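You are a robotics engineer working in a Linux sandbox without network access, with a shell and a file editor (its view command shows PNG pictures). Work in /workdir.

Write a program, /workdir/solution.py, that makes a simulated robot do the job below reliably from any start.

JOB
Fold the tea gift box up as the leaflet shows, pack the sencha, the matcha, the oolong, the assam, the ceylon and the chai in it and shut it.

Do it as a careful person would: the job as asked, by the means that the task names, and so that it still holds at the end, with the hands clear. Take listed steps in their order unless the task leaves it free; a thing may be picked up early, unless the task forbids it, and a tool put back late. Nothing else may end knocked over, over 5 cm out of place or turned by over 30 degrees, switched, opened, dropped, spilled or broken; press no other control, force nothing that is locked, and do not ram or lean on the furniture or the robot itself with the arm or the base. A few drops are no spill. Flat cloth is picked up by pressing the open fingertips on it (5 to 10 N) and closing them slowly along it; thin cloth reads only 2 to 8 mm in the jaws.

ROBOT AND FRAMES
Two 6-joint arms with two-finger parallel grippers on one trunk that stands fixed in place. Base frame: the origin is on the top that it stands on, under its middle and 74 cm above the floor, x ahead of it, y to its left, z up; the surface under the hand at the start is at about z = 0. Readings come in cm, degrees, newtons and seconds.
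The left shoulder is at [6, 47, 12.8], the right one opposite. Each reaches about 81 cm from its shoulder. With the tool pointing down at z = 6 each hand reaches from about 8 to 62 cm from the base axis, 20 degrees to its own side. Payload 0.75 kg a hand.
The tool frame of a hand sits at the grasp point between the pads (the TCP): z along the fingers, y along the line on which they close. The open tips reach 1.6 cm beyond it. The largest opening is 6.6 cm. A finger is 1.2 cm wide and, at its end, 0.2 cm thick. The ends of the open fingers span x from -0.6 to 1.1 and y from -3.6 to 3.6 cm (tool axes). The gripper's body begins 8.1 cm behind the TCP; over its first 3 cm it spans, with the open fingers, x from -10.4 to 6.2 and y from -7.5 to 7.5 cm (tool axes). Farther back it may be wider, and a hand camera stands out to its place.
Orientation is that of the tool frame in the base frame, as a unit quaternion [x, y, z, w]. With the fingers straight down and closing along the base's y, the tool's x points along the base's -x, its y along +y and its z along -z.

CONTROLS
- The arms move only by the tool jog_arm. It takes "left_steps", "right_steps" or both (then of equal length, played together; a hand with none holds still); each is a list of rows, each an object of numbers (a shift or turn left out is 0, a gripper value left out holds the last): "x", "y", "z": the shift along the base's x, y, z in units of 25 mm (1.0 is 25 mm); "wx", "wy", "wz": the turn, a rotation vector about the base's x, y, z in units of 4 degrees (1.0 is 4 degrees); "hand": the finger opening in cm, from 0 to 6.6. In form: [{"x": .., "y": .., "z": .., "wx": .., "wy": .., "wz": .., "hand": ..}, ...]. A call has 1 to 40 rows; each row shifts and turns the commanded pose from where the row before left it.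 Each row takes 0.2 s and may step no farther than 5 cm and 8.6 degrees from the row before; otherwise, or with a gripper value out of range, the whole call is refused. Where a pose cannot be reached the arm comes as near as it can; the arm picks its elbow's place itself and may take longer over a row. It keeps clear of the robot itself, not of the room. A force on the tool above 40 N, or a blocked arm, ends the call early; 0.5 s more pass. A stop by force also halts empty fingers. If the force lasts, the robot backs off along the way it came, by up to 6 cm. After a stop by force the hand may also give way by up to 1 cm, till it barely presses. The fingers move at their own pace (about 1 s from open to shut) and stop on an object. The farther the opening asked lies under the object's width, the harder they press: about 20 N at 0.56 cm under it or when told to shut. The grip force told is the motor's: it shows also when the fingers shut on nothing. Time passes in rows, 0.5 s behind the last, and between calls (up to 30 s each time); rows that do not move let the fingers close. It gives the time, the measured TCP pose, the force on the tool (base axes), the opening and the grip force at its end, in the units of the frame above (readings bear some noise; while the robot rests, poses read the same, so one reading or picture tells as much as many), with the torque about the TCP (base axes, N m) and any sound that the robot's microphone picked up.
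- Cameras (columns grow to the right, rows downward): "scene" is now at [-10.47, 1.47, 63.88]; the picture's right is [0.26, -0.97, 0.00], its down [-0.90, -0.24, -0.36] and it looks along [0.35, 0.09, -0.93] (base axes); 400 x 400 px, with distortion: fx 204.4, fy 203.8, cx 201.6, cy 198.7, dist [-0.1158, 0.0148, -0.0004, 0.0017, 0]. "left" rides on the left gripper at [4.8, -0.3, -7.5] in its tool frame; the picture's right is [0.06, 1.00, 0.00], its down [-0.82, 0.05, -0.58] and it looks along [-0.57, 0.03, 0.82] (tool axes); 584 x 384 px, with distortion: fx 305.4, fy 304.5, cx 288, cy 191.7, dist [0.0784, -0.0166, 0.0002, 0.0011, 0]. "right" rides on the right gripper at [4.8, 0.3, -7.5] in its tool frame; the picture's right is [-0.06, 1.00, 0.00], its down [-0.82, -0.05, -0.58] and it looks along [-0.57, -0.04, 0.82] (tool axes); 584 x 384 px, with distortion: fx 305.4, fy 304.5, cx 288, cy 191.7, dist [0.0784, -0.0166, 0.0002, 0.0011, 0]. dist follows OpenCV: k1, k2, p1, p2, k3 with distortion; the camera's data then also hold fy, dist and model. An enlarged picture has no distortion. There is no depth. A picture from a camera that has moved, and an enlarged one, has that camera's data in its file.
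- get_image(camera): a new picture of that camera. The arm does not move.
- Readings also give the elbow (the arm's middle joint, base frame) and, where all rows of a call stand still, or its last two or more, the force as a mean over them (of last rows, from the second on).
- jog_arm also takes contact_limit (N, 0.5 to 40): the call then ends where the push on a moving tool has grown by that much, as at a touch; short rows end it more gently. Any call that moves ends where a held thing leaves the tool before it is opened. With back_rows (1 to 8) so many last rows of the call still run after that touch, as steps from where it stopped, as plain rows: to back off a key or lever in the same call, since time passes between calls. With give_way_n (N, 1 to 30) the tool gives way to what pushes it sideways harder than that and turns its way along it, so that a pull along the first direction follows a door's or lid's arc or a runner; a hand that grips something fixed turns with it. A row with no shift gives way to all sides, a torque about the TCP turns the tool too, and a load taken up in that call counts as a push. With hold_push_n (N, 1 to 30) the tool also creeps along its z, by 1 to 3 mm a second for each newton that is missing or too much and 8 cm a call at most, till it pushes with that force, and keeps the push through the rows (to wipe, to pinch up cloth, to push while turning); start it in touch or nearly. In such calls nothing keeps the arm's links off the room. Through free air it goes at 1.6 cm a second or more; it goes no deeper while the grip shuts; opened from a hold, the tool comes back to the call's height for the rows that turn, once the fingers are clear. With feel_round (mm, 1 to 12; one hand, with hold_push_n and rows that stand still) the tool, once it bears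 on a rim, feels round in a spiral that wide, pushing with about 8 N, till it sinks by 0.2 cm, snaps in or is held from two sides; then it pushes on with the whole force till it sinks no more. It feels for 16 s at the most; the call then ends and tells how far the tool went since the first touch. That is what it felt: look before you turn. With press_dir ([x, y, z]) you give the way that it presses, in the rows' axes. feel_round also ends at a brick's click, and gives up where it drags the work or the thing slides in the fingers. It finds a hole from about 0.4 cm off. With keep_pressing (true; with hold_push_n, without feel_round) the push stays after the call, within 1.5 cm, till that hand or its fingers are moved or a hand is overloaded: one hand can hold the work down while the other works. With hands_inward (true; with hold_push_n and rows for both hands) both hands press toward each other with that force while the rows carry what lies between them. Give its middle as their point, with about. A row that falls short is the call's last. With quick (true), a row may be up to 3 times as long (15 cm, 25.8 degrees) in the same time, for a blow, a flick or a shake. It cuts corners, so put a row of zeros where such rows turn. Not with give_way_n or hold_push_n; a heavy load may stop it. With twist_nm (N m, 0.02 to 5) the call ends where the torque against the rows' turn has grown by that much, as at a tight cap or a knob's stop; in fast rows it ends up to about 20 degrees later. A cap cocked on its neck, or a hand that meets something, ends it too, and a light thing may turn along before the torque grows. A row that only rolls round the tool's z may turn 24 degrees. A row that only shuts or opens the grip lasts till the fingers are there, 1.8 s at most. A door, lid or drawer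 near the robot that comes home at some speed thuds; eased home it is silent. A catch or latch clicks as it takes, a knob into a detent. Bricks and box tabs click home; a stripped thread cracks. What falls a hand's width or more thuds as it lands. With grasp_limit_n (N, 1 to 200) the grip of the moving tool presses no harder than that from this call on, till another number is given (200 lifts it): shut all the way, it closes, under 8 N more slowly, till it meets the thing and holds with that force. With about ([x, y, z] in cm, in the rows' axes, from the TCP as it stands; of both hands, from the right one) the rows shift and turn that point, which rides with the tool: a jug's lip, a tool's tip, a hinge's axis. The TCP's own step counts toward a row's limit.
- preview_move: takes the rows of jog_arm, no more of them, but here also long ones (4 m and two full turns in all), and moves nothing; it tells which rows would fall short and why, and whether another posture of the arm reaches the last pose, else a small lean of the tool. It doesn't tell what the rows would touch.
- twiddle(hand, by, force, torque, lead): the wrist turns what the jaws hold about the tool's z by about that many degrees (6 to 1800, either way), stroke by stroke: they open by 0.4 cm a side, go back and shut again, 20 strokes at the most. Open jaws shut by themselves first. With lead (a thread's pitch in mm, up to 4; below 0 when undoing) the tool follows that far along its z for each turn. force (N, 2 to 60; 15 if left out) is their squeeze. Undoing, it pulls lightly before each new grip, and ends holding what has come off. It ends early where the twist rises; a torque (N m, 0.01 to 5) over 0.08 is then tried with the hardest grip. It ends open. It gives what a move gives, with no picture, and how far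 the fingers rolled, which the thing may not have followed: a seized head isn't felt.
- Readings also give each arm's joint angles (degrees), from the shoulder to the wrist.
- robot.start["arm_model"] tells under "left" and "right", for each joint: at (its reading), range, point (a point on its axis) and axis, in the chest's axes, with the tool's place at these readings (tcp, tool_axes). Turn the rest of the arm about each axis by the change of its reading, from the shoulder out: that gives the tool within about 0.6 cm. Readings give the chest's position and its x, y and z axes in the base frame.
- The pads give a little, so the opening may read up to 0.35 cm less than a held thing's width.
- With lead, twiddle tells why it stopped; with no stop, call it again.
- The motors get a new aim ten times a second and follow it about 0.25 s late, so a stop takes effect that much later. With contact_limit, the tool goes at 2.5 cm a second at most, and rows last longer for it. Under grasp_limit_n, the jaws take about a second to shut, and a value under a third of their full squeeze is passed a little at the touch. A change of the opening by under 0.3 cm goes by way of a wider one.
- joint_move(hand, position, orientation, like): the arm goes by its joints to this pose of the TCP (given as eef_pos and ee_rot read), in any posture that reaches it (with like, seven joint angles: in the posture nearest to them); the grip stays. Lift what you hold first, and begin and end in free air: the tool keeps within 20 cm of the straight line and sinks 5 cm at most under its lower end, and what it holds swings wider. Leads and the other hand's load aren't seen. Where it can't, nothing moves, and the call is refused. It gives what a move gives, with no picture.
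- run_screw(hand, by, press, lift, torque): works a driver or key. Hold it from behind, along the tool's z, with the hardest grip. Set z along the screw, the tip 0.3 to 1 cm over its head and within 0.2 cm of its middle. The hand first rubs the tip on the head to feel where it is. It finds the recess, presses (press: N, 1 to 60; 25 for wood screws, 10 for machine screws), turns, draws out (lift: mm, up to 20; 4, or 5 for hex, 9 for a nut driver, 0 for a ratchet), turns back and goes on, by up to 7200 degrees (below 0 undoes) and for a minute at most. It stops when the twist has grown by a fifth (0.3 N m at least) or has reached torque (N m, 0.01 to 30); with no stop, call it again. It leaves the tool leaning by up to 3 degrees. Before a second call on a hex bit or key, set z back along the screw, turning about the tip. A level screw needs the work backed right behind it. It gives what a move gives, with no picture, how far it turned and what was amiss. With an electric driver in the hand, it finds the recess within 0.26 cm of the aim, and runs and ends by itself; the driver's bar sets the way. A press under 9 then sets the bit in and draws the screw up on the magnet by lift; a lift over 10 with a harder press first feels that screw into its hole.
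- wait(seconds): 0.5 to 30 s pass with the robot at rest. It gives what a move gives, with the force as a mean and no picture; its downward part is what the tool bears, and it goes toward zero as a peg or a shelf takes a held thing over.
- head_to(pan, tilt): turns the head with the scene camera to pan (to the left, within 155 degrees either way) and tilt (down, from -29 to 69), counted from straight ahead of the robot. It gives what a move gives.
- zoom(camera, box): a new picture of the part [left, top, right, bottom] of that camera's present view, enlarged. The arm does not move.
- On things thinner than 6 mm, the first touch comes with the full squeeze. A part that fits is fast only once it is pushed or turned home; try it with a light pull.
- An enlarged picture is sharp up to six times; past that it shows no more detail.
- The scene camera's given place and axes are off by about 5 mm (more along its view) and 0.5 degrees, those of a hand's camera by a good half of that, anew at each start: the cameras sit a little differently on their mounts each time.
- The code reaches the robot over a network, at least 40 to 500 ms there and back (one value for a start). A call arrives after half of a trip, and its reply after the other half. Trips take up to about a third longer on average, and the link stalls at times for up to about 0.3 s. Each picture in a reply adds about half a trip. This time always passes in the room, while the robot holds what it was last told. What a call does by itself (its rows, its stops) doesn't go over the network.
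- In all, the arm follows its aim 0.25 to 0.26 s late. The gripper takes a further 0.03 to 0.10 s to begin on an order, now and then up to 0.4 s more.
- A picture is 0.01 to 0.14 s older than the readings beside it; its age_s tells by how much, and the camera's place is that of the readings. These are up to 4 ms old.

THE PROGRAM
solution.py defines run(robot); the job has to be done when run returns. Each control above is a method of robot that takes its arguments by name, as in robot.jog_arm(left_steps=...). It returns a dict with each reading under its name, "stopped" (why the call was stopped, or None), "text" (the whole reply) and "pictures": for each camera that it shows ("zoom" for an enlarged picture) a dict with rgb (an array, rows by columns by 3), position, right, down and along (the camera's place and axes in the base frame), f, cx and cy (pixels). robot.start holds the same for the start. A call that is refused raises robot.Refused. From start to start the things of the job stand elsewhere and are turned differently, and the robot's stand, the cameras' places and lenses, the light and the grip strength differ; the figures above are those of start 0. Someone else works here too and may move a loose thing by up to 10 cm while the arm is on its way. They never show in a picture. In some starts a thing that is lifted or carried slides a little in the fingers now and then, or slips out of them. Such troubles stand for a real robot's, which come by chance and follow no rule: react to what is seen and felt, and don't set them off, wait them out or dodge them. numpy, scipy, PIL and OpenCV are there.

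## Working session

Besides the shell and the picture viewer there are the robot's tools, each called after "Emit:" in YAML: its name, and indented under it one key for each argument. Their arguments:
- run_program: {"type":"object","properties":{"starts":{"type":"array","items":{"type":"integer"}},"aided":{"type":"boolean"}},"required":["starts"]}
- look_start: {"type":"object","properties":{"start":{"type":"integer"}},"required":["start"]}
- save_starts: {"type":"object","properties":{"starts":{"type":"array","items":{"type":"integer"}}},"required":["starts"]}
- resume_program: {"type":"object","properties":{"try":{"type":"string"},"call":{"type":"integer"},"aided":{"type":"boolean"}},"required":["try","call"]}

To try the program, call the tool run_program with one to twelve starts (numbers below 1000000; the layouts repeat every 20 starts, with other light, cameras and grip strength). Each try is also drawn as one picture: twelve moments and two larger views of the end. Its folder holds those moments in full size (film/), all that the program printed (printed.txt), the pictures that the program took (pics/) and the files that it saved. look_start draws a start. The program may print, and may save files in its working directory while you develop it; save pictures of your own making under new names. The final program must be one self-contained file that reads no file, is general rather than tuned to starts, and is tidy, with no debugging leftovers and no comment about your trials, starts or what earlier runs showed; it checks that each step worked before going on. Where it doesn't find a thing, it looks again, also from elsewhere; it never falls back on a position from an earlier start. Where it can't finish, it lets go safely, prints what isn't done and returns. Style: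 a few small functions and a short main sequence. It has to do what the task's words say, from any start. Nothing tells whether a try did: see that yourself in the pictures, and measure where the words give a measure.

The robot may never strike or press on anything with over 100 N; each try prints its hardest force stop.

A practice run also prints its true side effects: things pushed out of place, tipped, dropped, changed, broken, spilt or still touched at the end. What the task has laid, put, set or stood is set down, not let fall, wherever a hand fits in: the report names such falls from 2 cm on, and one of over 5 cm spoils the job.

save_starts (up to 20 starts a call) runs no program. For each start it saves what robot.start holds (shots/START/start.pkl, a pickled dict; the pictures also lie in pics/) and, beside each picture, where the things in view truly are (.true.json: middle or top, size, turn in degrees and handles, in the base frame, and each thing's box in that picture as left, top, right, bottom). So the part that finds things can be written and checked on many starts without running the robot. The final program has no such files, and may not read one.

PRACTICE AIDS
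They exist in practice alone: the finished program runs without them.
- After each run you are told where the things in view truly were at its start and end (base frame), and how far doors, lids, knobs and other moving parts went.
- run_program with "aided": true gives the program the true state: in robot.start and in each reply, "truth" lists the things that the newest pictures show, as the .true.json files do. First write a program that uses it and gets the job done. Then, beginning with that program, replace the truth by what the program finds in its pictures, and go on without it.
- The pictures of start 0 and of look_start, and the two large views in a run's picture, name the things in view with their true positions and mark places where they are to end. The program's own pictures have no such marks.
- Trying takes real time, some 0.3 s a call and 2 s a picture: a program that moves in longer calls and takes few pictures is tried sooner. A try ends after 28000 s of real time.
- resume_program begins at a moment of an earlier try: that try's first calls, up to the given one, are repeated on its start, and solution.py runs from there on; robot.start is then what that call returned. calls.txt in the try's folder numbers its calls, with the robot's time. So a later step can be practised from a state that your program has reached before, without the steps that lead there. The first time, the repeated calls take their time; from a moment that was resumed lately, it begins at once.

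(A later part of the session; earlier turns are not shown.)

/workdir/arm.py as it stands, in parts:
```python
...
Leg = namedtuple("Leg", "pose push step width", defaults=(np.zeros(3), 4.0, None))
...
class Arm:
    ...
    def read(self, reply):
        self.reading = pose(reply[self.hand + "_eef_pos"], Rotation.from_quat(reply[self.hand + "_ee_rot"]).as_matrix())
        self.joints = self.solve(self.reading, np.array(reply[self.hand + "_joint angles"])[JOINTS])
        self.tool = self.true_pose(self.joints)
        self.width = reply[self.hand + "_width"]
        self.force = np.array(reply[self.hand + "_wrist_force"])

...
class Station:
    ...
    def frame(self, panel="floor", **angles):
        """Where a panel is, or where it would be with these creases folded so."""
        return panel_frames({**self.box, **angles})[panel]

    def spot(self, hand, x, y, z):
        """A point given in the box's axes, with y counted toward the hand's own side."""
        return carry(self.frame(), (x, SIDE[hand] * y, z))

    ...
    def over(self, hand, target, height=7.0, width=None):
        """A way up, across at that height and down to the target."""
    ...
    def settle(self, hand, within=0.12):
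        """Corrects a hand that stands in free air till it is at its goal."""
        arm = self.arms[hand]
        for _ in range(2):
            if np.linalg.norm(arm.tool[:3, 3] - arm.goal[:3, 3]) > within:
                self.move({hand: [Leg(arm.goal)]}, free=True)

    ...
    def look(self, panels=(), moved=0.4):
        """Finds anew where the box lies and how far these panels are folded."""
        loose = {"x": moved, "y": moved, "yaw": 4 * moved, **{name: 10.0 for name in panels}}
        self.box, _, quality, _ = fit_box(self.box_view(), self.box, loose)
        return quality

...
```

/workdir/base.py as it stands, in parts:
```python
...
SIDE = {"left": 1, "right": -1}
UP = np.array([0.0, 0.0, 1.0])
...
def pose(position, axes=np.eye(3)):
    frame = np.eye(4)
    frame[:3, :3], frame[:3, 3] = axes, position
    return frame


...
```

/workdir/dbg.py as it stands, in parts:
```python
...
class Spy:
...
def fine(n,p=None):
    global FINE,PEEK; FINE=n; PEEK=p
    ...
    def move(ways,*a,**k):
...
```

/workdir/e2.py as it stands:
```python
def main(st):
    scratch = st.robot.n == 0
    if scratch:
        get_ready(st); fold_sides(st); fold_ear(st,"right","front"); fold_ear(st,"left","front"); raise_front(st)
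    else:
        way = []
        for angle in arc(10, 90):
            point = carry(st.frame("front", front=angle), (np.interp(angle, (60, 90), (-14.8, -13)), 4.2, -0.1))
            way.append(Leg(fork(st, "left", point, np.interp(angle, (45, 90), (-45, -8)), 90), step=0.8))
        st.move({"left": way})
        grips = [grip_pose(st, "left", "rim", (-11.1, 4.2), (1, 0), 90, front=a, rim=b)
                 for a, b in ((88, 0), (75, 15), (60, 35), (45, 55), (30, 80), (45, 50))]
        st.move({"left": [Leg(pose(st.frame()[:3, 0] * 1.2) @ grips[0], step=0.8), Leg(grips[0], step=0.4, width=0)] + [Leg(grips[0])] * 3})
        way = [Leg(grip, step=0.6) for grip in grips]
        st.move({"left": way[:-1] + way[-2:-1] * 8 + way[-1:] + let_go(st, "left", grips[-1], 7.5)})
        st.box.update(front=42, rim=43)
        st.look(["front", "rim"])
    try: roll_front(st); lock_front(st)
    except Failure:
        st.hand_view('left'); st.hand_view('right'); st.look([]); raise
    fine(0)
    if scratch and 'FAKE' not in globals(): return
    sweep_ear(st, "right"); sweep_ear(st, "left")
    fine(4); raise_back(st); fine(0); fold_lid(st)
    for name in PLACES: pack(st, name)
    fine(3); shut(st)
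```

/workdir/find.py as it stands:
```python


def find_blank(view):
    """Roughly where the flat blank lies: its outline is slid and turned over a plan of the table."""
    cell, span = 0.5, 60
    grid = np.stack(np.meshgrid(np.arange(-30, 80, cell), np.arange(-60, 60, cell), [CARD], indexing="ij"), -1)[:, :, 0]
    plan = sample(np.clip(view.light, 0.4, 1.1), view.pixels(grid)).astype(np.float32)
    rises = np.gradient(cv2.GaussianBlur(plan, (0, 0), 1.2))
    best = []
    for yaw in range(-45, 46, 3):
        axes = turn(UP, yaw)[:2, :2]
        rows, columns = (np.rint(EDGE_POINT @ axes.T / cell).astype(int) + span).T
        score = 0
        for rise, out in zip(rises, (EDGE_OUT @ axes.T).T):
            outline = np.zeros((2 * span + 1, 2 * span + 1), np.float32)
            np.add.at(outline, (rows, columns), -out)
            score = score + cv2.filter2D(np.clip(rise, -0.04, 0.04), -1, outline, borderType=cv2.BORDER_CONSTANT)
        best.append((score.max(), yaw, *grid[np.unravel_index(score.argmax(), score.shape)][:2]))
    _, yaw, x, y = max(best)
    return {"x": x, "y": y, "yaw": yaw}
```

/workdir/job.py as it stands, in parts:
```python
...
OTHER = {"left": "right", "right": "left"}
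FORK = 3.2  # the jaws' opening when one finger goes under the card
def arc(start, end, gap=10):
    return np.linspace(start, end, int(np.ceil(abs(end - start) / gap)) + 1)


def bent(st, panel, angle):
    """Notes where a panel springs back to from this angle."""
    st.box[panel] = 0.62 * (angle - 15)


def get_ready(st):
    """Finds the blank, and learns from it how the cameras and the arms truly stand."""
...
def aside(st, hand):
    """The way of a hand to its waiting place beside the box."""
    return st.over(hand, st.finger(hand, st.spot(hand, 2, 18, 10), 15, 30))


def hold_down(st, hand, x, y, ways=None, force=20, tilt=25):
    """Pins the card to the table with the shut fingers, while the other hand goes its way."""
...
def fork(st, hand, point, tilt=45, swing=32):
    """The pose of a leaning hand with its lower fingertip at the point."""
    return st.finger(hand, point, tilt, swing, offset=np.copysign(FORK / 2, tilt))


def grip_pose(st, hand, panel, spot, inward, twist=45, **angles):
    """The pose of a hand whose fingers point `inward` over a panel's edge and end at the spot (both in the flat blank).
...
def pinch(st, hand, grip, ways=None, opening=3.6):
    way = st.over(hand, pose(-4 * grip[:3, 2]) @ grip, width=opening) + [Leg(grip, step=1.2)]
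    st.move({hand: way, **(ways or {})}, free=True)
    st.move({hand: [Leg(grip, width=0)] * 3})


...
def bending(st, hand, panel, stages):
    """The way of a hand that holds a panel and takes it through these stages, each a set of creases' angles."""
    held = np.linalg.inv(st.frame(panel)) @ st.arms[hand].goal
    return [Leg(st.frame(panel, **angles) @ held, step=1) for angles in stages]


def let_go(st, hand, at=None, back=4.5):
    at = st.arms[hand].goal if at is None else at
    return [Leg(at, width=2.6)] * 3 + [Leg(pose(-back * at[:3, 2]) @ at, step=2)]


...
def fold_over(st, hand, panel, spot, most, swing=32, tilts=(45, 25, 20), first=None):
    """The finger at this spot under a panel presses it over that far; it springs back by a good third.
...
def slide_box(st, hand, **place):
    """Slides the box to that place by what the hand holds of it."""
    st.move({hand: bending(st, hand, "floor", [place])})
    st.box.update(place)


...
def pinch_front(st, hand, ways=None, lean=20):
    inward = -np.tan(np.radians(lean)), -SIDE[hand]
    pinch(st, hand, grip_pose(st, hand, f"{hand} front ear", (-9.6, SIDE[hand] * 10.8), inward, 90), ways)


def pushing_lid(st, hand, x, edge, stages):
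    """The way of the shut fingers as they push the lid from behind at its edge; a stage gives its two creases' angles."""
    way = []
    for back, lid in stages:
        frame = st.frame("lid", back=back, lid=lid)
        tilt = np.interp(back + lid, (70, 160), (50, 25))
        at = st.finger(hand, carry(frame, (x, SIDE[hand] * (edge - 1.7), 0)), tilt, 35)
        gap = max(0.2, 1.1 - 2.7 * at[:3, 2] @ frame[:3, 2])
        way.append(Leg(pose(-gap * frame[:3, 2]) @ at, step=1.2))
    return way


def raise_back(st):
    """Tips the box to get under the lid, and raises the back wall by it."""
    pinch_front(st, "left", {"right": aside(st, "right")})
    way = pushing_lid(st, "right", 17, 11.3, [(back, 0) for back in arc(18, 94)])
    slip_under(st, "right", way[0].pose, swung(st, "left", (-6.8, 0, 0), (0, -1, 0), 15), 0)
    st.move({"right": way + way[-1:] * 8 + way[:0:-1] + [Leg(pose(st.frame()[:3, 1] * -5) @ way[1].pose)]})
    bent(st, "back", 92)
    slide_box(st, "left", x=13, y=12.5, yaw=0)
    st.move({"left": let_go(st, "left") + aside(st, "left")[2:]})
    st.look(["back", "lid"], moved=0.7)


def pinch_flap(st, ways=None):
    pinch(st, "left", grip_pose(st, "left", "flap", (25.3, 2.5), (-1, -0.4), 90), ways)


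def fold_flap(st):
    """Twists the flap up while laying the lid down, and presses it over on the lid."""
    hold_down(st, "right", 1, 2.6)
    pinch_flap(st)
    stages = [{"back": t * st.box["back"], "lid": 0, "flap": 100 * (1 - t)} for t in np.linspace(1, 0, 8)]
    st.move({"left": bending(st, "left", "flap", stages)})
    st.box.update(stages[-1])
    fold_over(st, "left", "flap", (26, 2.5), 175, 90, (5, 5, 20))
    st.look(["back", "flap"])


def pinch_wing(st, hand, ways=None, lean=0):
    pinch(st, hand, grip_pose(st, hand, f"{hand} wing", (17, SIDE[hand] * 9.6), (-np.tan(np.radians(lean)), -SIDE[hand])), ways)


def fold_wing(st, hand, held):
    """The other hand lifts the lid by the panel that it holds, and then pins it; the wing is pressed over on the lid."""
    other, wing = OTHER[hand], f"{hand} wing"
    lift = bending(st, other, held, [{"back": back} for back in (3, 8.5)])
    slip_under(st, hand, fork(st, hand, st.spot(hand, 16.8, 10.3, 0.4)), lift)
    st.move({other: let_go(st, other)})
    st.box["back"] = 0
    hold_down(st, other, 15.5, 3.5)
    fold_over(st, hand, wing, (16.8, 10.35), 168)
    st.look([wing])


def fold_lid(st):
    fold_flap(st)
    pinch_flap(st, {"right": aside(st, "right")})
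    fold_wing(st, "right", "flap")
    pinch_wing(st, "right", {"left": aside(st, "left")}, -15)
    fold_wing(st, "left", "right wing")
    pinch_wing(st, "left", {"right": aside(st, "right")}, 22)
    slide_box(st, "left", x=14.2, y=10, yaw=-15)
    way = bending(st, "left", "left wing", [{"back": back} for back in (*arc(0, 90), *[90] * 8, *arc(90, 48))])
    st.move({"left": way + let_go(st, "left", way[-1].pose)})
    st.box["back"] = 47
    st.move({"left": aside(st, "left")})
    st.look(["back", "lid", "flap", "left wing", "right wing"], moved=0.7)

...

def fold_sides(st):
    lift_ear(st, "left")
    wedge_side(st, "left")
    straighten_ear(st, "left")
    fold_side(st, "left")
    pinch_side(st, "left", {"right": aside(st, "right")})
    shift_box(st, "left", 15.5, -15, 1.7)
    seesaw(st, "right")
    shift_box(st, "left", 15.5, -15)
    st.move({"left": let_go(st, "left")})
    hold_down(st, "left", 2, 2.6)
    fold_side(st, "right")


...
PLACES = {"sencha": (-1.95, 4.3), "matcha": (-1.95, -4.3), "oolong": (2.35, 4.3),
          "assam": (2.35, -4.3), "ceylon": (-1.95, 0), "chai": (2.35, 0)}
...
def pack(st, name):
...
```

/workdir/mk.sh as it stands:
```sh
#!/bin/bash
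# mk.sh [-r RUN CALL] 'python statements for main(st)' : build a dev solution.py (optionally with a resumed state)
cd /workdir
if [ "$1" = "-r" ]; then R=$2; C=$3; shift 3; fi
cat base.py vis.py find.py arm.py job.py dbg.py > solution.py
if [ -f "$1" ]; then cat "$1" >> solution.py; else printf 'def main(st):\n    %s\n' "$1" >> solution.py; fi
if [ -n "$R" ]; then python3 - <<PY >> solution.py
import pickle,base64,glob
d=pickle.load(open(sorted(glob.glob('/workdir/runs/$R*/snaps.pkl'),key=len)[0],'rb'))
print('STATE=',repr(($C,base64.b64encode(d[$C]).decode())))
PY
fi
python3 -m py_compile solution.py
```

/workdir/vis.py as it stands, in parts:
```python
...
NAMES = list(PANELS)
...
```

Emit:
resume_program:
  try: "runs/047_start15"
  call: 93
  aided: true

```text
start 15: the program ran to its end; ended at 387 s after 65 calls; force stops 1, the hardest at 40 N; side effects: none; picture: runs/055_start15/film.png
truly, at the start (base frame, cm): tea gift box middle [16.7, 6.9, 0.2], turned -81.0 degrees; sencha middle [6.7, 29.8, 1.0], turned -87.0 degrees; tea gift box inside top [16.9, 7.0, 0.3], turned -81.0 degrees; matcha middle [3.1, -14.5, 1.0], turned -75.0 degrees; oolong middle [12.9, 30.8, 1.0], turned -99.0 degrees; assam middle [14.2, -16.1, 1.0], turned -87.0 degrees; ceylon middle [23.2, 27.3, 1.0], turned -66.0 degrees; chai middle [23.3, -11.9, 1.0], turned -90.0 degrees; tea gift box left lid wing middle [32.6, 19.0, 0.2], turned to 0.0 degrees (shut 90.0, open 0.0); orange t-shirt middle [41.0, 52.3, 2.2], its own corners (two of the hem, then the upper outer ends) [[38.7, 57.3, 0.3], [41.6, 51.9, 0.2], [34.8, 49.1, 0.1], [52.5, 56.7, 0.2]], the middle of its top edge [44.5, 47.8, 0.2], 22% lying open; tea gift box left back ear middle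 [23.8, 18.6, 0.2], turned to 0.0 degrees (shut 90.0, open 0.0); box leaflet middle [52.5, 12.7, 13.4], turned -81.0 degrees; tea gift box lid middle [33.9, 9.7, 0.2], turned to 0.0 degrees (shut 90.0, open 0.0); tea gift box lid flap middle [41.7, 11.0, 0.2], turned to -0.1 degrees (shut 90.0, open 0.0); tea gift box left side middle [15.1, 17.2, 0.2], turned to -0.0 degrees (shut 90.0, open 0.0); tea gift box back wall middle [25.6, 8.4, 0.2], turned to 0.0 degrees (shut 90.0, open 0.0)
truly, at the end (base frame, cm): tea gift box middle [14.1, 13.9, 0.2], turned -86.0 degrees; sencha middle [7.2, 30.5, 1.0], turned -88.0 degrees; tea gift box inside top [14.3, 13.9, 0.3], turned -86.0 degrees; matcha middle [3.1, -14.5, 1.0], turned -75.0 degrees; oolong middle [12.9, 30.8, 1.0], turned -99.0 degrees; assam middle [14.2, -16.1, 1.0], turned -87.0 degrees; ceylon middle [23.2, 27.3, 1.0], turned -66.0 degrees; chai middle [23.3, -11.9, 1.0], turned -90.0 degrees; tea gift box right lid wing middle [31.9, 5.6, 3.1], turned to 1.1 degrees (shut 90.0, open 0.0); tea gift box left side middle [13.6, 22.1, 2.4], turned to 88.9 degrees (shut 90.0, open 0.0); tea gift box right back ear middle [20.7, 8.7, 2.4], turned to 92.2 degrees (shut 90.0, open 0.0); tea gift box lid middle [31.0, 15.0, 3.0], turned to 0.0 degrees (shut 90.0, open 0.0); tea gift box left back ear middle [20.0, 19.9, 2.4], turned to 92.6 degrees (shut 90.0, open 0.0); tea gift box lid flap middle [37.8, 15.4, 6.3], turned to 44.3 degrees (shut 90.0, open 0.0); tea gift box right side middle [14.7, 5.7, 2.4], turned to 88.9 degrees (shut 90.0, open 0.0); tea gift box back wall middle [23.0, 14.5, 0.8], turned to 15.6 degrees (shut 90.0, open 0.0)
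truly, parts that move: tea gift box left lid wing turns from 90 (shut) to 0 (open) degrees: 0 at the start, 0 to 0.3 on the way, 0.3 at the end; tea gift box left back ear turns from 90 (shut) to 0 (open) degrees: 0 at the start, -29.9 to 93.8 on the way, 92.6 at the end; tea gift box lid turns from 90 (shut) to 0 (open) degrees: 0 at the start, -1.4 to 11 on the way, 0 at the end; tea gift box lid flap turns from 90 (shut) to 0 (open) degrees: -0.1 at the start, -0.1 to 97 on the way, 44.3 at the end; tea gift box left side turns from 90 (shut) to 0 (open) degrees: -0 at the start, -0 to 90 on the way, 88.9 at the end; tea gift box back wall turns from 90 (shut) to 0 (open) degrees: 0 at the start, -0.6 to 34.2 on the way, 15.6 at the end; tea gift box inner wall turns from 90 (shut) to 0 (open) degrees: 0.1 at the start, 0.1 to 108.5 on the way, 95.4 at the end; tea gift box right back ear turns from 90 (shut) to 0 (open) degrees: -10.8 at the start, -10.8 to 93.5 on the way, 92.2 at the end
```

```bash
cd /workdir; cat runs/055*/log.txt | tail -n +8
```

```text
#101 look (237, 323)  | off RFE=-8 front=-3 | unseen rim=32
  STOP stopped in row 13 (left hand): the held thing left the tool; the commanded pose is now the measured one
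#104 251s  l -5.6,4.3,1.4 e -0.2,-0.1,-0.2 F 2,-3,5 w2.5 | yaw=-14 LFE=90 inner=57 front=88 rim=97 LS=90 RFE=90
#105 253s  l -6.2,4.2,1.5 e 0.0,-0.2,0.0 F -1,2,0 w0.9 | x=13.9 inner=108 front=90 rim=72 LS=88
#106 255s  r 5.4,-7.6,6.7 e 0.4,0.2,-0.0 F -0,2,-4 w2.6 | 
#107 258s  r -4.9,-4.0,6.0 e 1.2,0.5,-0.2 F 1,9,-2 | x=13.6 yaw=-16
#108 258s  r -6.2,-4.4,6.2 e -0.1,0.1,0.0 F -1,11,-2 | y=15.8
#109 259s  r -6.3,-4.4,6.2 e -0.2,0.1,0.0 F -1,9,-2 | 
#110 261s  r -6.2,-4.8,4.9 e -0.1,-0.3,0.2 F 2,-2,20 | 
   ['heard: click, click']
#111 264s  l -6.4,4.2,1.5 e -0.1,-0.2,-0.0 F -1,4,0 w0.9 | y=16.0 inner=94 rim=87
#112 265s  r -6.2,-4.5,6.7 e -0.1,0.0,-0.0 F -1,1,-4 | 
#113 267s  l -6.0,5.8,5.7 e -0.0,-0.1,-0.0 F 0,-1,-4 w2.6 | r 2.3,-18.2,10.6 e 0.3,-0.2,0.6 F -1,8,-0 | 
#114 look (195, 247)  | off rim=5 inner=-4 | unseen 
#115 274s  l -0.3,2.9,0.4 e -0.3,-0.1,0.1 F -3,5,32 | r 7.4,-11.4,6.4 e 0.1,0.0,0.8 F -0,0,3 | 
#116 275s  r 7.4,-11.4,6.3 e 0.1,0.0,0.8 F -0,-1,2 | 
#117 276s  r 7.4,-11.3,6.2 e 0.1,0.1,0.6 F 0,-0,2 | 
#118 284s  r 4.8,-5.1,6.8 e -0.0,0.1,-0.3 F -0,2,-4 | y=15.8 RBE=94
#119 287s  l 1.6,17.8,9.7 e -0.4,-0.2,-0.3 F 4,-2,-1 | r 1.8,-17.7,10.3 e -0.2,0.3,0.3 F 0,7,-0 | y=16.1
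#120 look (214, 313)  | off y=-0.2 RBE=-3 | unseen 
#121 292s  r 0.0,-3.0,0.4 e 0.0,-0.0,0.1 F -1,10,15 | l 7.1,11.1,5.1 e -0.2,-0.3,-0.5 F -1,0,2 | 
#122 293s  r 0.0,-3.0,0.4 e 0.0,-0.0,0.1 F -0,9,18 | 
#123 294s  l 7.1,11.1,5.1 e -0.2,-0.3,-0.5 F -1,0,2 | 
#124 295s  l 7.0,11.0,5.1 e -0.3,-0.4,-0.5 F -1,1,-0 | 
#125 303s  l 4.9,5.0,7.3 e 0.1,-0.1,0.1 F 1,-0,-4 | LBE=94
#126 306s  r 2.0,-17.4,10.3 e -0.0,0.6,0.3 F -0,8,-0 | l 1.6,17.6,10.2 e -0.4,-0.4,0.2 F 5,-1,-1 | x=13.4 y=15.4 yaw=-15
#127 look (208, 299)  | off y=-0.2 | unseen 
#128 311s  l -6.3,4.8,3.0 e -0.0,-0.1,0.1 F 0,-0,3 w3.6 | r 1.8,-17.8,10.4 e -0.2,0.2,0.4 F -1,7,-0 | 
#129 312s . l -6.4,4.8,2.9 e -0.0,-0.1,0.1 F -2,2,6 w0.9 | x=13.2
#130 315s  l -7.1,4.9,3.1 e 0.0,-0.0,0.2 F 2,-5,-1 w0.9 | r 18.9,-12.0,2.3 e -0.1,0.1,0.3 F 0,1,3 | x=13.0 y=15.6
#131 316s  r 18.9,-12.0,2.2 e -0.2,0.1,0.2 F 1,0,2 | rim=85
#132 317s  r 18.8,-12.1,2.1 e -0.2,-0.0,0.1 F 0,-1,3 | 
#133 318s  r 17.2,-9.5,1.1 e -0.1,0.1,0.1 F -1,-6,2 | 
#134 320s . l -6.2,4.6,3.0 e 0.1,-0.3,0.2 F -2,3,-0 w0.9 | x=13.3 y=15.2 yaw=-16 RW=2 lid=10
#135 322s . r 15.3,-10.0,5.6 e 0.4,-0.4,-0.9 F 4,5,-4 | yaw=-15 RW=5
#136 325s . r 8.8,-9.4,10.1 e 0.8,0.2,-0.3 F 2,2,-4 | lid=8
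#137 329s . r 11.8,-9.7,9.1 e 0.0,-0.1,-0.1 F -1,-5,1 | RW=2 inner=96 lid=4
#138 331s . r 16.9,-9.4,3.2 e 0.0,0.2,0.2 F -2,-4,3 | lid=0
#139 332s . r 16.8,-14.6,2.8 e -0.0,-0.0,-0.1 F 4,6,-4 | 
#140 334s  l -7.5,0.2,3.1 e 0.2,-0.2,0.2 F -1,4,-1 w0.9 | x=12.4 y=12.7 yaw=0
#141 338s . l 1.7,17.9,10.3 e -0.3,-0.1,0.3 F -1,2,-4 w2.7 | back=34
#142 look (212, 292)  | off lid=-4 | unseen 
#143 343s  r 0.9,-2.6,0.4 e -0.1,0.0,0.1 F 1,5,18 | rim=84
#144 347s  l 22.0,2.2,9.8 e -0.1,-0.3,-0.8 F 9,-5,-2 w3.6 | back=31
#145 348s  l 21.9,2.1,10.0 e -0.1,-0.4,-0.6 F 4,-4,-0 w0.2 | back=33
#146 352s  l 23.2,2.3,2.1 e 0.1,-0.2,0.1 F 6,-5,0 w0.2 | flap=97 back=3
#147 358s  l 21.7,2.4,5.8 e 0.0,-0.1,0.0 F -1,1,-3 w3.2 | x=11.7 yaw=2 flap=48 lid=-1 back=15
#148 look (140, 217)  | off flap=51 back=-2 inner=-2 | unseen 
#149 361s  l 23.9,2.3,5.8 e 0.1,-0.2,0.0 F 1,-0,2 w3.6 | r 2.3,-18.0,10.2 e 0.3,-0.0,0.2 F 2,8,-0 | y=12.4 yaw=3
#150 363s  l 23.8,2.3,5.6 e -0.0,-0.2,-0.2 F 0,0,2 w0.2 | x=11.9 yaw=2
#151 365s  l 24.3,2.6,3.6 e -0.0,0.1,-0.3 F 6,-5,0 w0.2 | r 17.9,-11.8,2.6 e 0.2,-0.0,-0.1 F 0,0,2 w3.2 | y=12.9
#152 367s  r 16.4,-9.3,1.4 e 0.2,0.0,-0.1 F -5,-8,2 w3.2 | y=13.2 RW=0
#153 368s  l 24.7,2.6,2.8 e 0.1,0.1,0.6 F -11,8,7 w0.2 | x=12.1 y=13.5 yaw=1 flap=46
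#154 371s  l 27.3,4.1,5.5 e -0.0,-0.0,0.2 F -7,3,2 w2.6 | x=14.3 y=13.8 yaw=3 flap=44
#155 376s  l 15.2,3.4,0.5 e -0.3,-0.1,0.2 F -2,2,21 | x=14.5 lid=0
#156 382s  r 17.3,-6.2,4.6 e -0.0,-0.2,-1.5 F 3,4,-3 w3.2 | 
#157 look (33, 217)  | off x=-2.1 y=-1.2 lid=-1 back=-14 RW=99 flap=3 | unseen 
  STOP stopped in row 16 (right hand): the force on the tool passed its limit at 40 N (the readings are from after the stop); the commanded pose is now the m
#158 387s  r 15.5,-13.0,8.1 e 0.0,0.0,0.0 F -1,1,2 w3.6 | l 2.0,18.1,10.1 e 0.0,0.0,0.0 F -1,2,0 | x=14.1 yaw=4
FAILURE a move was stopped
```

```bash
cd /workdir
python3 - <<'E'
s=open('job.py').read()
a=s.index('def pinch_flap'); b=s.index('def fold_sides')
s=s[:a]+'''def fold_flap(st):
    """Twists the flap up while laying the lid down, and presses it over on the lid."""
    hold_down(st, "right", 1, 2.6)
    pinch(st, "left", grip_pose(st, "left", "flap", (25.3, 2.5), (-1, -0.4), 90))
    stages = [{"back": t * st.box["back"], "lid": 0, "flap": 100 * (1 - t)} for t in np.linspace(1, 0, 8)]
    st.move({"left": bending(st, "left", "flap", stages)})
    st.box.update(stages[-1])
    hold_down(st, "right", 14.5, 4.5)
    fold_over(st, "left", "flap", (26, 2.5), 175, 90, (5, 5, 20))
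    st.move({hand: aside(st, hand) for hand in SIDE})
    st.box["back"] = 14
    st.look(["back", "flap"], moved=0.7)


def fold_wing(st, hand):
    """A finger goes under the wing; the other hand pins the lid, and the wing is pressed over on it."""
    wing = f"{hand} wing"
    outside, under = (fork(st, hand, st.spot(hand, 18, y, 0.5)) for y in (12.8, 10.4))
    st.move({hand: st.over(hand, outside, width=FORK)}, free=True)
    st.settle(hand, 0.2)
    st.move({hand: [Leg(under, step=0.8)]})
    hold_down(st, OTHER[hand], 15, 3)
    rest, st.box["back"] = st.box["back"], 0
    fold_over(st, hand, wing, (18, 10.35), 168)
    st.move({hand: aside(st, hand) for hand in SIDE})
    st.box["back"] = rest
    st.look(["back", wing], moved=0.7)


def shut(st):
    """One hand steadies the box while the other pushes the lid over and presses it home."""
    stages = [(back, 0) for back in arc(max(st.box["back"] - 8, 6), 90)] + [(90, lid) for lid in arc(10, 90, 8)]
    way = pushing_lid(st, "right", 17, 7.7, stages)
    pinch_front(st, "left", {"right": st.over("right", pose(-4 * st.frame()[:3, 1]) @ way[0].pose, width=0)}, 30)
    st.move({"right": way[:-6]})
    st.move({"left": let_go(st, "left") + aside(st, "left")[2:]})
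    st.move({"right": way[-6:] + [way[-1]._replace(push=-10 * UP)] * 6})
    st.box.update(back=90, lid=90)
    st.look(["back", "lid"])
    st.move({"right": [Leg(pose(4 * UP) @ way[-1].pose, step=0.5)]})
    st.move({"right": aside(st, "right")})
    st.look(["back", "lid"])


'''+s[b:]
s=s.replace('slide_box(st, "left", x=13, y=12.5, yaw=0)','slide_box(st, "left", x=13.5, y=10, yaw=0)').replace('arc(18, 94)','arc(18, 104)').replace('bent(st, "back", 92)','bent(st, "back", 80)')
open('job.py','w').write(s)
s=open('e2.py').read().replace("fine(4); raise_back(st); fine(0); fold_lid(st)","raise_back(st); fold_flap(st); fold_wing(st,'right'); fold_wing(st,'left')")
open('e2.py','w').write(s)
E
./mk.sh e2.py; python3 fake.py 15 7 4 | grep -v -- "-1\.[23];$"
```

```text
start 15
  straighten_ear:750<fold_sides:939 left jump -24.4;
  fold_over:689<fold_side:742 hands 2.0;
  pinch:622<fold_ear:762 right pole 2.6;
  pinch:623<fold_ear:762 right pole 3.3;
  fold_ear:764 right pole 3.3;
  hold_down:600<fold_flap:899 hands 0.4;
  hold_down:603<fold_flap:899 hands 1.4;
  fold_over:689<fold_flap:900 hands 0.2;
  fold_flap:901 hands 0.7;
  fold_wing:910 left leaflet 1.2;
  fold_wing:912 left leaflet 1.3;
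  fold_over:689<fold_wing:915 left leaflet 1.4;
  pack:971 right pole 3.5;
  pack:974 right limit 8.0;
  pinch:622<pinch_front:865 right limit 7.7; right table -0.8; left q5 13.8;
  pinch:623<pinch_front:865 left q5 13.8; right table -0.8;
  shut:926 right table -0.8; right leaflet 1.3;
  shut:927 left q5 13.8;
time 504 []
start 7
  straighten_ear:750<fold_sides:939 left jump -22.7;
  fold_over:689<fold_side:742 hands 2.0;
  pinch:622<fold_ear:762 right pole 2.6;
  pinch:623<fold_ear:762 right pole 3.3;
  fold_ear:764 right pole 3.3;
  hold_down:600<fold_flap:899 hands 0.4;
  hold_down:603<fold_flap:899 hands 1.4;
  fold_over:689<fold_flap:900 hands 0.2;
  fold_flap:901 hands 0.7;
  pack:968 left sencha 0.2;
  pinch:622<pinch_front:865 right table -0.8; right leaflet 1.2; left q5 13.8;
  pinch:623<pinch_front:865 left q5 13.8; right table -0.8; right leaflet 1.2;
  shut:926 right table -0.8; right leaflet 0.8;
  shut:927 left q5 13.8;
time 504 []
start 4
  fold_over:689<fold_side:742 hands 2.0;
  slip_under:651<raise_back:884 right leaflet 1.4;
  hold_down:600<fold_flap:899 hands 0.4;
  hold_down:603<fold_flap:899 hands 1.4;
  fold_over:689<fold_flap:900 hands 0.2;
  fold_flap:901 hands 0.7;
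  pack:966 right pole 3.5;
  pack:968 right pole 3.1;
  pack:971 right pole 3.4;
  pinch:622<pinch_front:865 right leaflet -0.9; right table -0.8; left q5 13.8;
  pinch:623<pinch_front:865 left q5 13.8; right table -0.8; right leaflet -0.9;
  shut:926 right table -0.8; right leaflet -0.8;
  shut:927 left q5 13.8;
time 503 []
```

```bash
cd /workdir; python3 - <<'E'
s=open('job.py').read()
s=s.replace('(25.3, 2.5), (-1, -0.4), 90)','(25.3, 4), (-1, -0.4), 90)').replace('"flap", (26, 2.5), 175','"flap", (26, 4), 175').replace('hold_down(st, "right", 14.5, 4.5)','hold_down(st, "right", 12.6, 6.2, tilt=35)')
s=s.replace('arc(max(st.box["back"] - 8, 6), 90)','arc(18, 90)')
open('job.py','w').write(s)
E
cat > e3.py <<'E'
def main(st):
    get_ready(st); st.box.update(x=13.6,y=16,yaw=-15); st.box.update({n:90 for n in NAMES if n in('front','rim','inner') or n.endswith(('side','ear'))})
    st.move({h:aside(st,h) for h in SIDE}); st.robot.t=100
    raise_back(st); fold_flap(st); fold_wing(st,'right'); fold_wing(st,'left')
    for name in PLACES: pack(st, name)
    shut(st)
E
cp job.py /tmp/job0.py
for v in "13.5 10 -7 35 30" "13.5 10 -7 20 20" "13.2 10.5 -4 15 20"; do set -- $v; echo "== $v"; sed "s/x=13.5, y=10, yaw=0/x=$1, y=$2, yaw=$3/; s/(edge - 1.7), 0)), tilt, 35)/(edge - 1.7), 0)), tilt, $4)/; s/width=0)}, 30)/width=0)}, $5)/" /tmp/job0.py > job.py; ./mk.sh e3.py; python3 fake.py 15 7 4 | grep -v -- "\(sencha\|matcha\|oolong\|assam\|ceylon\|chai\) -1\.[23];$"; done; cp /tmp/job0.py job.py
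```

```text
== 13.5 10 -7 35 30
start 15
  fold_over:689<fold_flap:900 hands 1.5;
  fold_wing:910 left leaflet 0.6;
  fold_wing:912 left leaflet 0.8;
  hold_down:600<fold_wing:913 left leaflet 1.1;
  hold_down:603<fold_wing:913 left leaflet 1.1;
  fold_over:689<fold_wing:915 left leaflet 1.0;
  pack:971 right pole 3.2;
  pinch:622<pinch_front:865 left q5 16.3;
  pinch:623<pinch_front:865 left q5 16.3;
  shut:927 left q5 16.3;
time 240 []
start 7
  fold_over:689<fold_flap:900 hands 1.5;
  fold_wing:910 left leaflet 0.8;
  fold_wing:912 left leaflet 0.9;
  hold_down:600<fold_wing:913 left leaflet 1.2;
  hold_down:603<fold_wing:913 left leaflet 1.2;
  fold_over:689<fold_wing:915 left leaflet 1.1;
  pinch:622<pinch_front:865 left q5 16.4;
  pinch:623<pinch_front:865 left q5 16.4;
  shut:927 left q5 16.4;
time 241 []
start 4
  fold_over:689<fold_flap:900 hands 1.5;
  pack:968 right pole 3.2;
  pack:971 right pole 3.1;
  pinch:622<pinch_front:865 left q5 16.4;
  pinch:623<pinch_front:865 left q5 16.4;
  shut:927 left q5 16.4;
time 240 []
== 13.5 10 -7 20 20
start 15
  fold_over:689<fold_flap:900 hands 1.5;
  fold_wing:910 left leaflet 0.6;
  fold_wing:912 left leaflet 0.8;
  hold_down:600<fold_wing:913 left leaflet 1.1;
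  hold_down:603<fold_wing:913 left leaflet 1.1;
  fold_over:689<fold_wing:915 left leaflet 1.0;
  pack:971 right pole 3.2;
  pinch:622<pinch_front:865 right jump -22.8;
time 240 []
start 7
  fold_over:689<fold_flap:900 hands 1.5;
  fold_wing:910 left leaflet 0.8;
  fold_wing:912 left leaflet 0.9;
  hold_down:600<fold_wing:913 left leaflet 1.2;
  hold_down:603<fold_wing:913 left leaflet 1.2;
  fold_over:689<fold_wing:915 left leaflet 1.1;
  pinch:622<pinch_front:865 right jump -22.7;
time 240 []
start 4
  fold_over:689<fold_flap:900 hands 1.5;
  pack:968 right pole 3.2;
  pack:971 right pole 3.1;
  pinch:622<pinch_front:865 right jump -22.7;
time 239 []
== 13.2 10.5 -4 15 20
start 15
  hold_down:600<fold_flap:894 right jump -22.6;
  fold_over:689<fold_flap:900 hands 1.5;
  fold_wing:910 left leaflet 1.0;
  fold_wing:912 left leaflet 1.1;
  hold_down:600<fold_wing:913 left leaflet 1.4;
  hold_down:603<fold_wing:913 left leaflet 1.4;
  fold_over:689<fold_wing:915 left leaflet 1.3;
  pack:971 right pole 3.0;
  pack:971 right jump -23.7; right limit 7.2;
  pack:974 right limit 1.7;
  pinch:622<pinch_front:865 right limit 1.1; right jump -28.3;
time 240 []
start 7
  hold_down:600<fold_flap:894 right jump -22.6;
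  fold_over:689<fold_flap:900 hands 1.5;
  fold_wing:910 left leaflet 1.3;
  fold_wing:912 left leaflet 1.4;
  pack:971 right jump -23.3; right limit 7.5;
  pack:974 right limit 2.6;
  pinch:622<pinch_front:865 right limit 2.0; right jump -27.7;
time 240 []
start 4
  hold_down:600<fold_flap:894 right jump -22.5;
  fold_over:689<fold_flap:900 hands 1.5;
  pack:968 right pole 3.1;
  pack:971 right pole 3.0;
  pack:971 right jump -24.3; right limit 7.5;
  pack:974 right limit 2.4;
  pinch:622<pinch_front:865 right limit 1.8; right jump -27.8;
time 240 []
```

```bash
cd /workdir; sed "s/x=13.5, y=10, yaw=0/x=13.4, y=10, yaw=-5/; s/(edge - 1.7), 0)), tilt, 35)/(edge - 1.7), 0)), tilt, 22)/; s/width=0)}, 30)/width=0)}, 20)/; s/st.spot(hand, 18, y, 0.5)/st.spot(hand, 16.8, y, 0.5)/; s/(18, 10.35), 168/(16.8, 10.35), 168/" /tmp/job0.py > job.py; ./mk.sh e3.py; python3 fake.py 15 7 4 | grep -v -- "\(sencha\|matcha\|oolong\|assam\|ceylon\|chai\) -1\.[23];$"; ./mk.sh -r 055_start15 127 e2.py; cat > e4.py <<'E'
def main(st):
    raise_back(st); fold_flap(st); fold_wing(st,'right'); fold_wing(st,'left')
    for name in PLACES: pack(st, name)
    fine(3); shut(st)
E
./mk.sh -r 055_start15 127 e4.py
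```

```text
start 15
  fold_over:689<fold_flap:900 hands 1.5;
  fold_over:689<fold_wing:915 hands 1.7;
  fold_over:689<fold_wing:915 hands 1.7;
  pack:971 right pole 3.2;
  pinch:622<pinch_front:865 right jump -22.6;
time 241 []
start 7
  fold_over:689<fold_flap:900 hands 1.5;
  fold_over:689<fold_wing:915 hands 1.7;
  fold_over:689<fold_wing:915 hands 1.7;
  pinch:622<pinch_front:865 right jump -22.4;
time 241 []
start 4
  fold_over:689<fold_flap:900 hands 1.5;
  fold_over:689<fold_wing:915 hands 1.7;
  fold_over:689<fold_wing:915 hands 1.7;
  pack:968 right pole 3.2;
  pack:971 right pole 3.1;
  pinch:622<pinch_front:865 right jump -22.4;
time 240 []
```

Emit:
resume_program:
  try: "runs/055_start15"
  call: 127
  aided: true

```text
start 15: the program ran to its end; ended at 507 s after 99 calls; force stops 1, the hardest at 40 N; side effects: tea box front is still touched; tea box lid is still touched; picture: runs/056_start15/film.png
truly, at the start (base frame, cm): tea gift box middle [16.7, 6.9, 0.2], turned -81.0 degrees; sencha middle [6.7, 29.8, 1.0], turned -87.0 degrees; tea gift box inside top [16.9, 7.0, 0.3], turned -81.0 degrees; matcha middle [3.1, -14.5, 1.0], turned -75.0 degrees; oolong middle [12.9, 30.8, 1.0], turned -99.0 degrees; assam middle [14.2, -16.1, 1.0], turned -87.0 degrees; ceylon middle [23.2, 27.3, 1.0], turned -66.0 degrees; chai middle [23.3, -11.9, 1.0], turned -90.0 degrees; tea gift box left lid wing middle [32.6, 19.0, 0.2], turned to 0.0 degrees (shut 90.0, open 0.0); orange t-shirt middle [41.0, 52.3, 2.2], its own corners (two of the hem, then the upper outer ends) [[38.7, 57.3, 0.3], [41.6, 51.9, 0.2], [34.8, 49.1, 0.1], [52.5, 56.7, 0.2]], the middle of its top edge [44.5, 47.8, 0.2], 22% lying open; tea gift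 box left back ear middle [23.8, 18.6, 0.2], turned to 0.0 degrees (shut 90.0, open 0.0); box leaflet middle [52.5, 12.7, 13.4], turned -81.0 degrees; tea gift box lid middle [33.9, 9.7, 0.2], turned to 0.0 degrees (shut 90.0, open 0.0); tea gift box lid flap middle [41.7, 11.0, 0.2], turned to -0.1 degrees (shut 90.0, open 0.0); tea gift box left side middle [15.1, 17.2, 0.2], turned to -0.0 degrees (shut 90.0, open 0.0); tea gift box back wall middle [25.6, 8.4, 0.2], turned to 0.0 degrees (shut 90.0, open 0.0)
truly, at the end (base frame, cm): tea gift box middle [12.4, 8.4, 0.2], turned -94.0 degrees; sencha middle [11.3, 13.4, 1.3], turned -92.0 degrees; matcha middle [10.1, 3.9, 1.3], turned -76.0 degrees; oolong middle [15.2, 13.2, 1.3], turned -103.0 degrees; assam middle [13.9, 4.0, 1.3], turned -91.0 degrees; ceylon middle [10.3, 8.8, 1.3], turned -68.0 degrees; chai middle [14.7, 9.1, 1.3], turned -93.0 degrees; tea gift box right lid wing middle [11.8, 0.6, 4.2], turned to 87.1 degrees (shut 90.0, open 0.0); tea gift box right back ear middle [17.5, 2.2, 2.4], turned to 108.0 degrees (shut 90.0, open 0.0); tea gift box right side middle [11.8, 0.2, 2.4], turned to 88.9 degrees (shut 90.0, open 0.0); tea gift box lid middle [12.9, 8.3, 5.8], turned to 78.3 degrees (shut 90.0, open 0.0); tea gift box back wall middle [19.0, 7.9, 2.4], turned to 91.3 degrees (shut 90.0, open 0.0); tea gift box wall top middle [6.0, 8.8, 4.7], turned to 82.5 degrees (shut 90.0, open 0.0); tea gift box lid flap middle [5.8, 8.8, 5.4], turned to 65.2 degrees (shut 90.0, open 0.0); tea gift box inner wall middle [6.4, 8.8, 2.5], turned to 96.5 degrees (shut 90.0, open 0.0); tea gift box left lid wing middle [13.2, 17.7, 5.8], turned to 1.1 degrees (shut 90.0, open 0.0)
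truly, parts that move: tea gift box left lid wing turns from 90 (shut) to 0 (open) degrees: 0 at the start, 0 to 84.3 on the way, 1.1 at the end; tea gift box left back ear turns from 90 (shut) to 0 (open) degrees: 0 at the start, -29.9 to 93.8 on the way, 85.8 at the end; tea gift box lid turns from 90 (shut) to 0 (open) degrees: 0 at the start, -0.4 to 78.4 on the way, 78.3 at the end; tea gift box lid flap turns from 90 (shut) to 0 (open) degrees: -0.1 at the start, -0.1 to 96.6 on the way, 65.2 at the end; tea gift box left side turns from 90 (shut) to 0 (open) degrees: -0 at the start, -0 to 90 on the way, 88.9 at the end; tea gift box back wall turns from 90 (shut) to 0 (open) degrees: 0 at the start, -0.6 to 91.3 on the way, 91.3 at the end; tea gift box inner wall turns from 90 (shut) to 0 (open) degrees: 0.1 at the start, 0.1 to 108.5 on the way, 96.5 at the end; tea gift box right back ear turns from 90 (shut) to 0 (open) degrees: -10.8 at the start, -10.8 to 108.9 on the way, 108 at the end
```

```bash
cd /workdir; cat runs/056*/log.txt
```

```text
#128 310s  l -6.3,4.8,3.0 e 0.0,-0.1,0.1 F 1,0,4 w3.6 | r 1.8,-17.8,10.4 e -0.2,0.2,0.4 F 0,7,-0 | x=13.4 y=15.4 yaw=-15 LFE=90 rim=85 inner=94 front=89 LS=89 RFE=90 LBE=93 RS=89
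#129 311s  l -6.4,4.8,2.9 e -0.0,-0.1,0.0 F -0,2,6 w0.9 | x=13.2 inner=95
#130 314s  l -7.1,4.8,3.1 e -0.0,-0.2,0.2 F 1,-4,-2 w0.9 | r 18.2,-12.4,2.2 e -0.3,0.1,0.3 F 1,1,1 | x=12.9
#131 315s  r 18.2,-12.4,2.1 e -0.3,0.1,0.3 F -0,1,2 | 
#132 316s  r 18.2,-12.5,2.0 e -0.3,-0.0,0.1 F -0,1,3 | 
#133 318s  r 17.3,-9.5,0.9 e 0.0,0.1,0.1 F -1,-6,2 | 
#134 319s  l -6.3,4.7,3.1 e 0.0,-0.2,0.2 F -3,4,-0 w0.9 | x=13.3 y=15.2 yaw=-16 RW=3 lid=9
#136 330s  r 16.8,-14.5,2.8 e -0.1,0.1,0.0 F 3,6,-3 | yaw=-15 RW=2
#137 332s  l -6.3,-1.6,3.0 e 0.1,-0.3,0.1 F -2,4,-0 w0.9 | x=12.6 y=10.2 yaw=-5 RBE=92
#138 336s  l 1.9,17.6,10.2 e -0.1,-0.4,0.2 F -2,3,-2 w2.6 | lid=0 back=39
#139 look (196, 293)  | off lid=2 back=-2 | unseen 
#140 341s  r 0.9,-2.5,0.4 e -0.1,0.1,0.1 F 1,4,17 | 
#141 345s  l 21.0,3.9,11.2 e -0.1,-0.1,-0.8 F 10,-5,-2 w3.6 | 
#142 346s  l 21.0,3.9,11.3 e -0.1,-0.1,-0.7 F 1,-2,-1 w0.2 | 
#143 350s  l 23.4,3.9,2.2 e 0.3,-0.1,0.2 F 7,-5,-2 w0.2 | flap=97 back=3
#144 353s  r 12.8,-6.3,0.7 e 0.2,-0.1,0.4 F -1,-3,21 | y=9.8 yaw=-4 lid=4 back=10
#145 359s  l 21.8,3.8,6.1 e 0.1,-0.2,0.3 F -7,5,-1 w3.2 | y=9.6 yaw=-3 flap=83 lid=0
#146 362s  l 2.1,17.8,10.6 e 0.1,-0.2,0.6 F 4,-3,1 w3.2 | r 2.1,-17.7,10.2 e 0.1,0.3,0.2 F 2,7,-1 | x=12.1 y=9.2
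#147 look (214, 306)  | off  | unseen back=13 flap=84
#148 366s  r 16.2,-11.8,1.8 e 0.0,0.0,0.2 F 0,2,2 w3.2 | back=13
#149 367s  r 16.2,-9.5,1.6 e 0.0,-0.0,-0.0 F -3,-5,2 w3.2 | 
#150 371s  l 15.0,2.7,0.6 e -0.0,-0.3,0.3 F 1,-2,17 | RW=14 LW=2
#151 378s  r 17.1,-6.3,5.1 e -0.2,-0.4,-1.1 F 2,5,-2 w3.2 | x=12.4 yaw=-2 RW=86
#152 381s  l 1.8,17.8,10.2 e -0.2,-0.2,0.2 F 3,-3,0 | r 2.2,-17.8,10.2 e 0.2,0.2,0.2 F 3,7,-1 w3.2 | x=12.0
#153 look (194, 307)  | off RW=7 | unseen back=15
#154 385s  l 16.3,11.6,2.1 e 0.1,-0.3,0.5 F 1,0,2 w3.2 | back=15
#155 386s  l 16.2,11.6,1.8 e -0.0,-0.3,0.2 F -1,0,2 w3.2 | 
#156 387s  l 16.2,11.7,1.7 e 0.0,-0.2,0.0 F -1,-0,3 w3.2 | 
#157 388s  l 16.5,9.4,1.8 e 0.3,-0.1,0.1 F -4,2,2 w3.2 | 
#158 392s  r 15.2,-3.0,0.6 e 0.2,-0.0,0.3 F 3,2,17 | x=12.2 LW=14 RW=83
#159 399s  l 17.5,6.3,5.9 e 0.2,0.3,-0.2 F 2,-1,-4 w3.2 | LW=84
#160 402s  l 1.6,18.2,10.4 e -0.4,0.2,0.4 F 3,-3,-1 w3.2 | r 2.2,-18.0,10.1 e 0.2,-0.0,0.1 F 3,6,1 | x=12.0
#161 look (166, 267)  | off RW=2 | unseen back=15
#163 405s  l -5.3,21.3,3.9 e 0.1,0.0,0.2 F 0,0,3 w5.6 | r 2.1,-18.0,10.2 e 0.1,0.0,0.2 F 3,7,-2 | 
#165 407s  l -5.4,21.3,0.9 e 0.1,0.0,0.2 F -1,-1,3 w5.6 | 
#166 409s  l -5.4,21.3,0.7 e 0.1,0.0,0.1 F -0,-2,9 w3.6 | 
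#167 411s  l -1.6,4.4,6.0 e 0.4,0.1,-0.1 F -1,5,-0 w3.6 | 
#169 414s  l -1.7,4.6,1.1 e 0.3,0.3,0.1 F 0,-0,12 w3.6 | 
#170 416s  l -1.6,4.4,7.0 e 0.3,0.1,0.0 F 0,-1,-3 w4.4 | y=9.4 yaw=-3
#172 419s  r -8.0,-23.8,4.0 e 0.1,0.1,0.3 F 0,0,3 w5.6 | l 1.7,18.0,10.3 e -0.3,-0.0,0.3 F 3,-4,-1 w4.4 | 
#174 420s  r -8.1,-24.0,0.9 e 0.0,-0.1,0.3 F -0,1,3 w5.6 | 
#175 422s  r -8.1,-24.1,0.7 e 0.0,-0.2,0.1 F -0,-3,3 w3.6 | 
#176 425s  r -2.1,-4.1,5.7 e -0.1,0.2,-0.5 F 0,-10,-0 w3.6 | 
#178 427s  r -2.0,-4.3,1.0 e -0.1,-0.0,0.1 F -1,-6,14 w3.6 | 
#179 429s  r -1.8,-4.2,6.1 e 0.1,0.1,-0.9 F 1,2,-4 w4.4 | y=8.9 yaw=-1
#181 432s  l 0.0,21.9,3.7 e -0.2,0.2,0.1 F 2,-0,3 w5.7 | r 1.6,-17.9,10.0 e -0.4,0.1,0.0 F 3,6,-1 w4.4 | 
#183 434s  l 0.1,21.8,0.7 e -0.1,0.1,0.1 F -0,0,3 w5.7 | 
#184 435s  l 0.1,21.9,0.6 e -0.1,0.2,-0.0 F -2,2,11 w3.6 | 
#185 438s  l 2.9,4.2,5.9 e 0.5,-0.1,-0.3 F -1,4,-1 w3.6 | 
#187 440s  l 2.5,4.5,0.9 e 0.1,0.2,-0.0 F 0,-1,16 w3.6 | LBE=89
#188 443s  l 2.5,4.3,6.6 e 0.1,0.0,-0.4 F 1,-2,-3 w4.4 | x=12.4 y=9.5 yaw=-2 LBE=86
#190 445s  r 3.0,-25.2,3.9 e -0.0,-0.0,0.3 F 0,-1,3 w5.7 | l 1.7,18.0,9.9 e -0.3,-0.0,-0.1 F 2,-4,-0 w4.4 | 
#192 447s  r 3.0,-25.2,0.8 e -0.0,-0.1,0.2 F 0,1,3 w5.7 | 
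#193 449s  r 3.0,-25.3,0.7 e -0.0,-0.2,0.0 F 0,-0,6 w3.6 | 
#194 452s  r 2.2,-4.3,5.5 e -0.1,0.0,-0.7 F -1,-9,-1 w3.6 | 
#196 454s  r 2.3,-4.2,0.9 e -0.0,0.1,-0.0 F -1,3,17 w3.6 | 
#197 456s  r 2.2,-4.2,5.9 e -0.1,0.1,-1.0 F 1,2,-4 w4.4 | x=12.6 y=8.6 RBE=88
#199 459s  l 10.7,18.8,3.5 e 0.0,0.3,-0.1 F -1,-1,2 w5.5 | r 2.2,-17.9,9.8 e 0.2,0.1,-0.2 F 1,6,-0 w4.4 | 
#201 460s  l 10.7,18.8,0.7 e 0.1,0.3,0.0 F 1,0,2 w5.5 | 
#202 462s  l 10.6,18.8,0.5 e -0.0,0.3,-0.2 F -1,2,4 w3.6 | 
#203 465s  l -1.9,-0.3,5.9 e 0.0,-0.3,-0.3 F -1,6,-2 w3.6 | 
#205 468s  l -1.7,-0.0,0.7 e 0.2,-0.0,-0.2 F 1,-2,7 w3.6 | 
#206 470s  l -1.9,-0.2,6.6 e 0.0,-0.2,-0.4 F -0,-1,-4 w4.4 | x=12.2
#208 472s  r 12.2,-20.7,3.7 e 0.2,-0.1,0.1 F -0,1,3 w5.7 | l 2.0,17.6,10.1 e -0.0,-0.4,0.1 F 4,-5,0 w4.4 | 
#210 474s  r 12.1,-20.7,0.8 e 0.2,-0.1,0.1 F 0,1,2 w5.7 | 
#211 476s  r 12.1,-20.8,0.6 e 0.1,-0.1,-0.1 F 0,3,6 w3.6 | 
#212 479s  r 1.9,0.1,5.8 e -0.4,0.1,-0.4 F -2,-12,-1 w3.6 | 
#214 482s  r 2.1,0.4,1.2 e -0.3,0.4,0.2 F 0,6,13 w3.6 | 
#215 484s  r 2.1,0.2,5.6 e -0.3,0.2,-1.4 F 1,-0,-3 w4.4 | 
#216 488s  l -6.1,5.1,2.7 e 0.2,0.2,-0.2 F 1,0,2 w3.6 | r 16.9,-10.5,0.3 e -0.4,-0.5,-0.5 F -0,-1,3 | 
#217 489s . l -6.1,5.2,2.6 e 0.2,0.3,-0.3 F 1,5,2 w0.9 | x=12.0 yaw=-1
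#218 491s . r 16.0,-6.4,3.2 e -0.3,-0.4,-1.2 F 6,6,-5 | y=8.8 yaw=0
#219 493s . r 12.8,-6.4,7.3 e 0.2,-0.4,-1.5 F 6,6,-4 | x=12.2 yaw=1 lid=2
#220 495s . r 7.6,-6.2,9.7 e 0.4,-0.2,-0.8 F 4,6,-1 | x=11.9 yaw=-1 lid=7
#221 497s . r 6.4,-6.3,9.7 e 2.0,-0.3,-0.4 F 4,-1,-1 | lid=10 RBE=90
#222 498s . r 6.4,-6.4,9.4 e 3.4,-0.4,0.2 F 6,-6,1 | y=8.6 rim=84 inner=97
#223 502s . l 2.0,17.9,10.4 e 0.0,-0.1,0.4 F 1,-1,-4 w2.7 | x=12.2 yaw=-3 lid=35 RBE=95 back=91 LW=66
#224 503s . r 3.5,-5.8,8.5 e 2.1,0.2,1.2 F 4,-8,10 | yaw=-2 lid=44
#225 505s . r 3.9,-5.3,8.0 e 3.1,0.7,3.0 F 7,-7,27 | x=12.0 RBE=103 LW=61
  STOP stopped in row 7 (right hand): the force on the tool passed its limit at 40 N (the readings are from after the stop); the commanded pose is now the me
#226 507s . r 2.7,-5.8,5.6 e 0.0,0.0,0.0 F -0,-1,-1 | x=12.4 y=8.4 yaw=-4 RW=87 RBE=109 lid=78 flap=65
FAILURE a move was stopped
```

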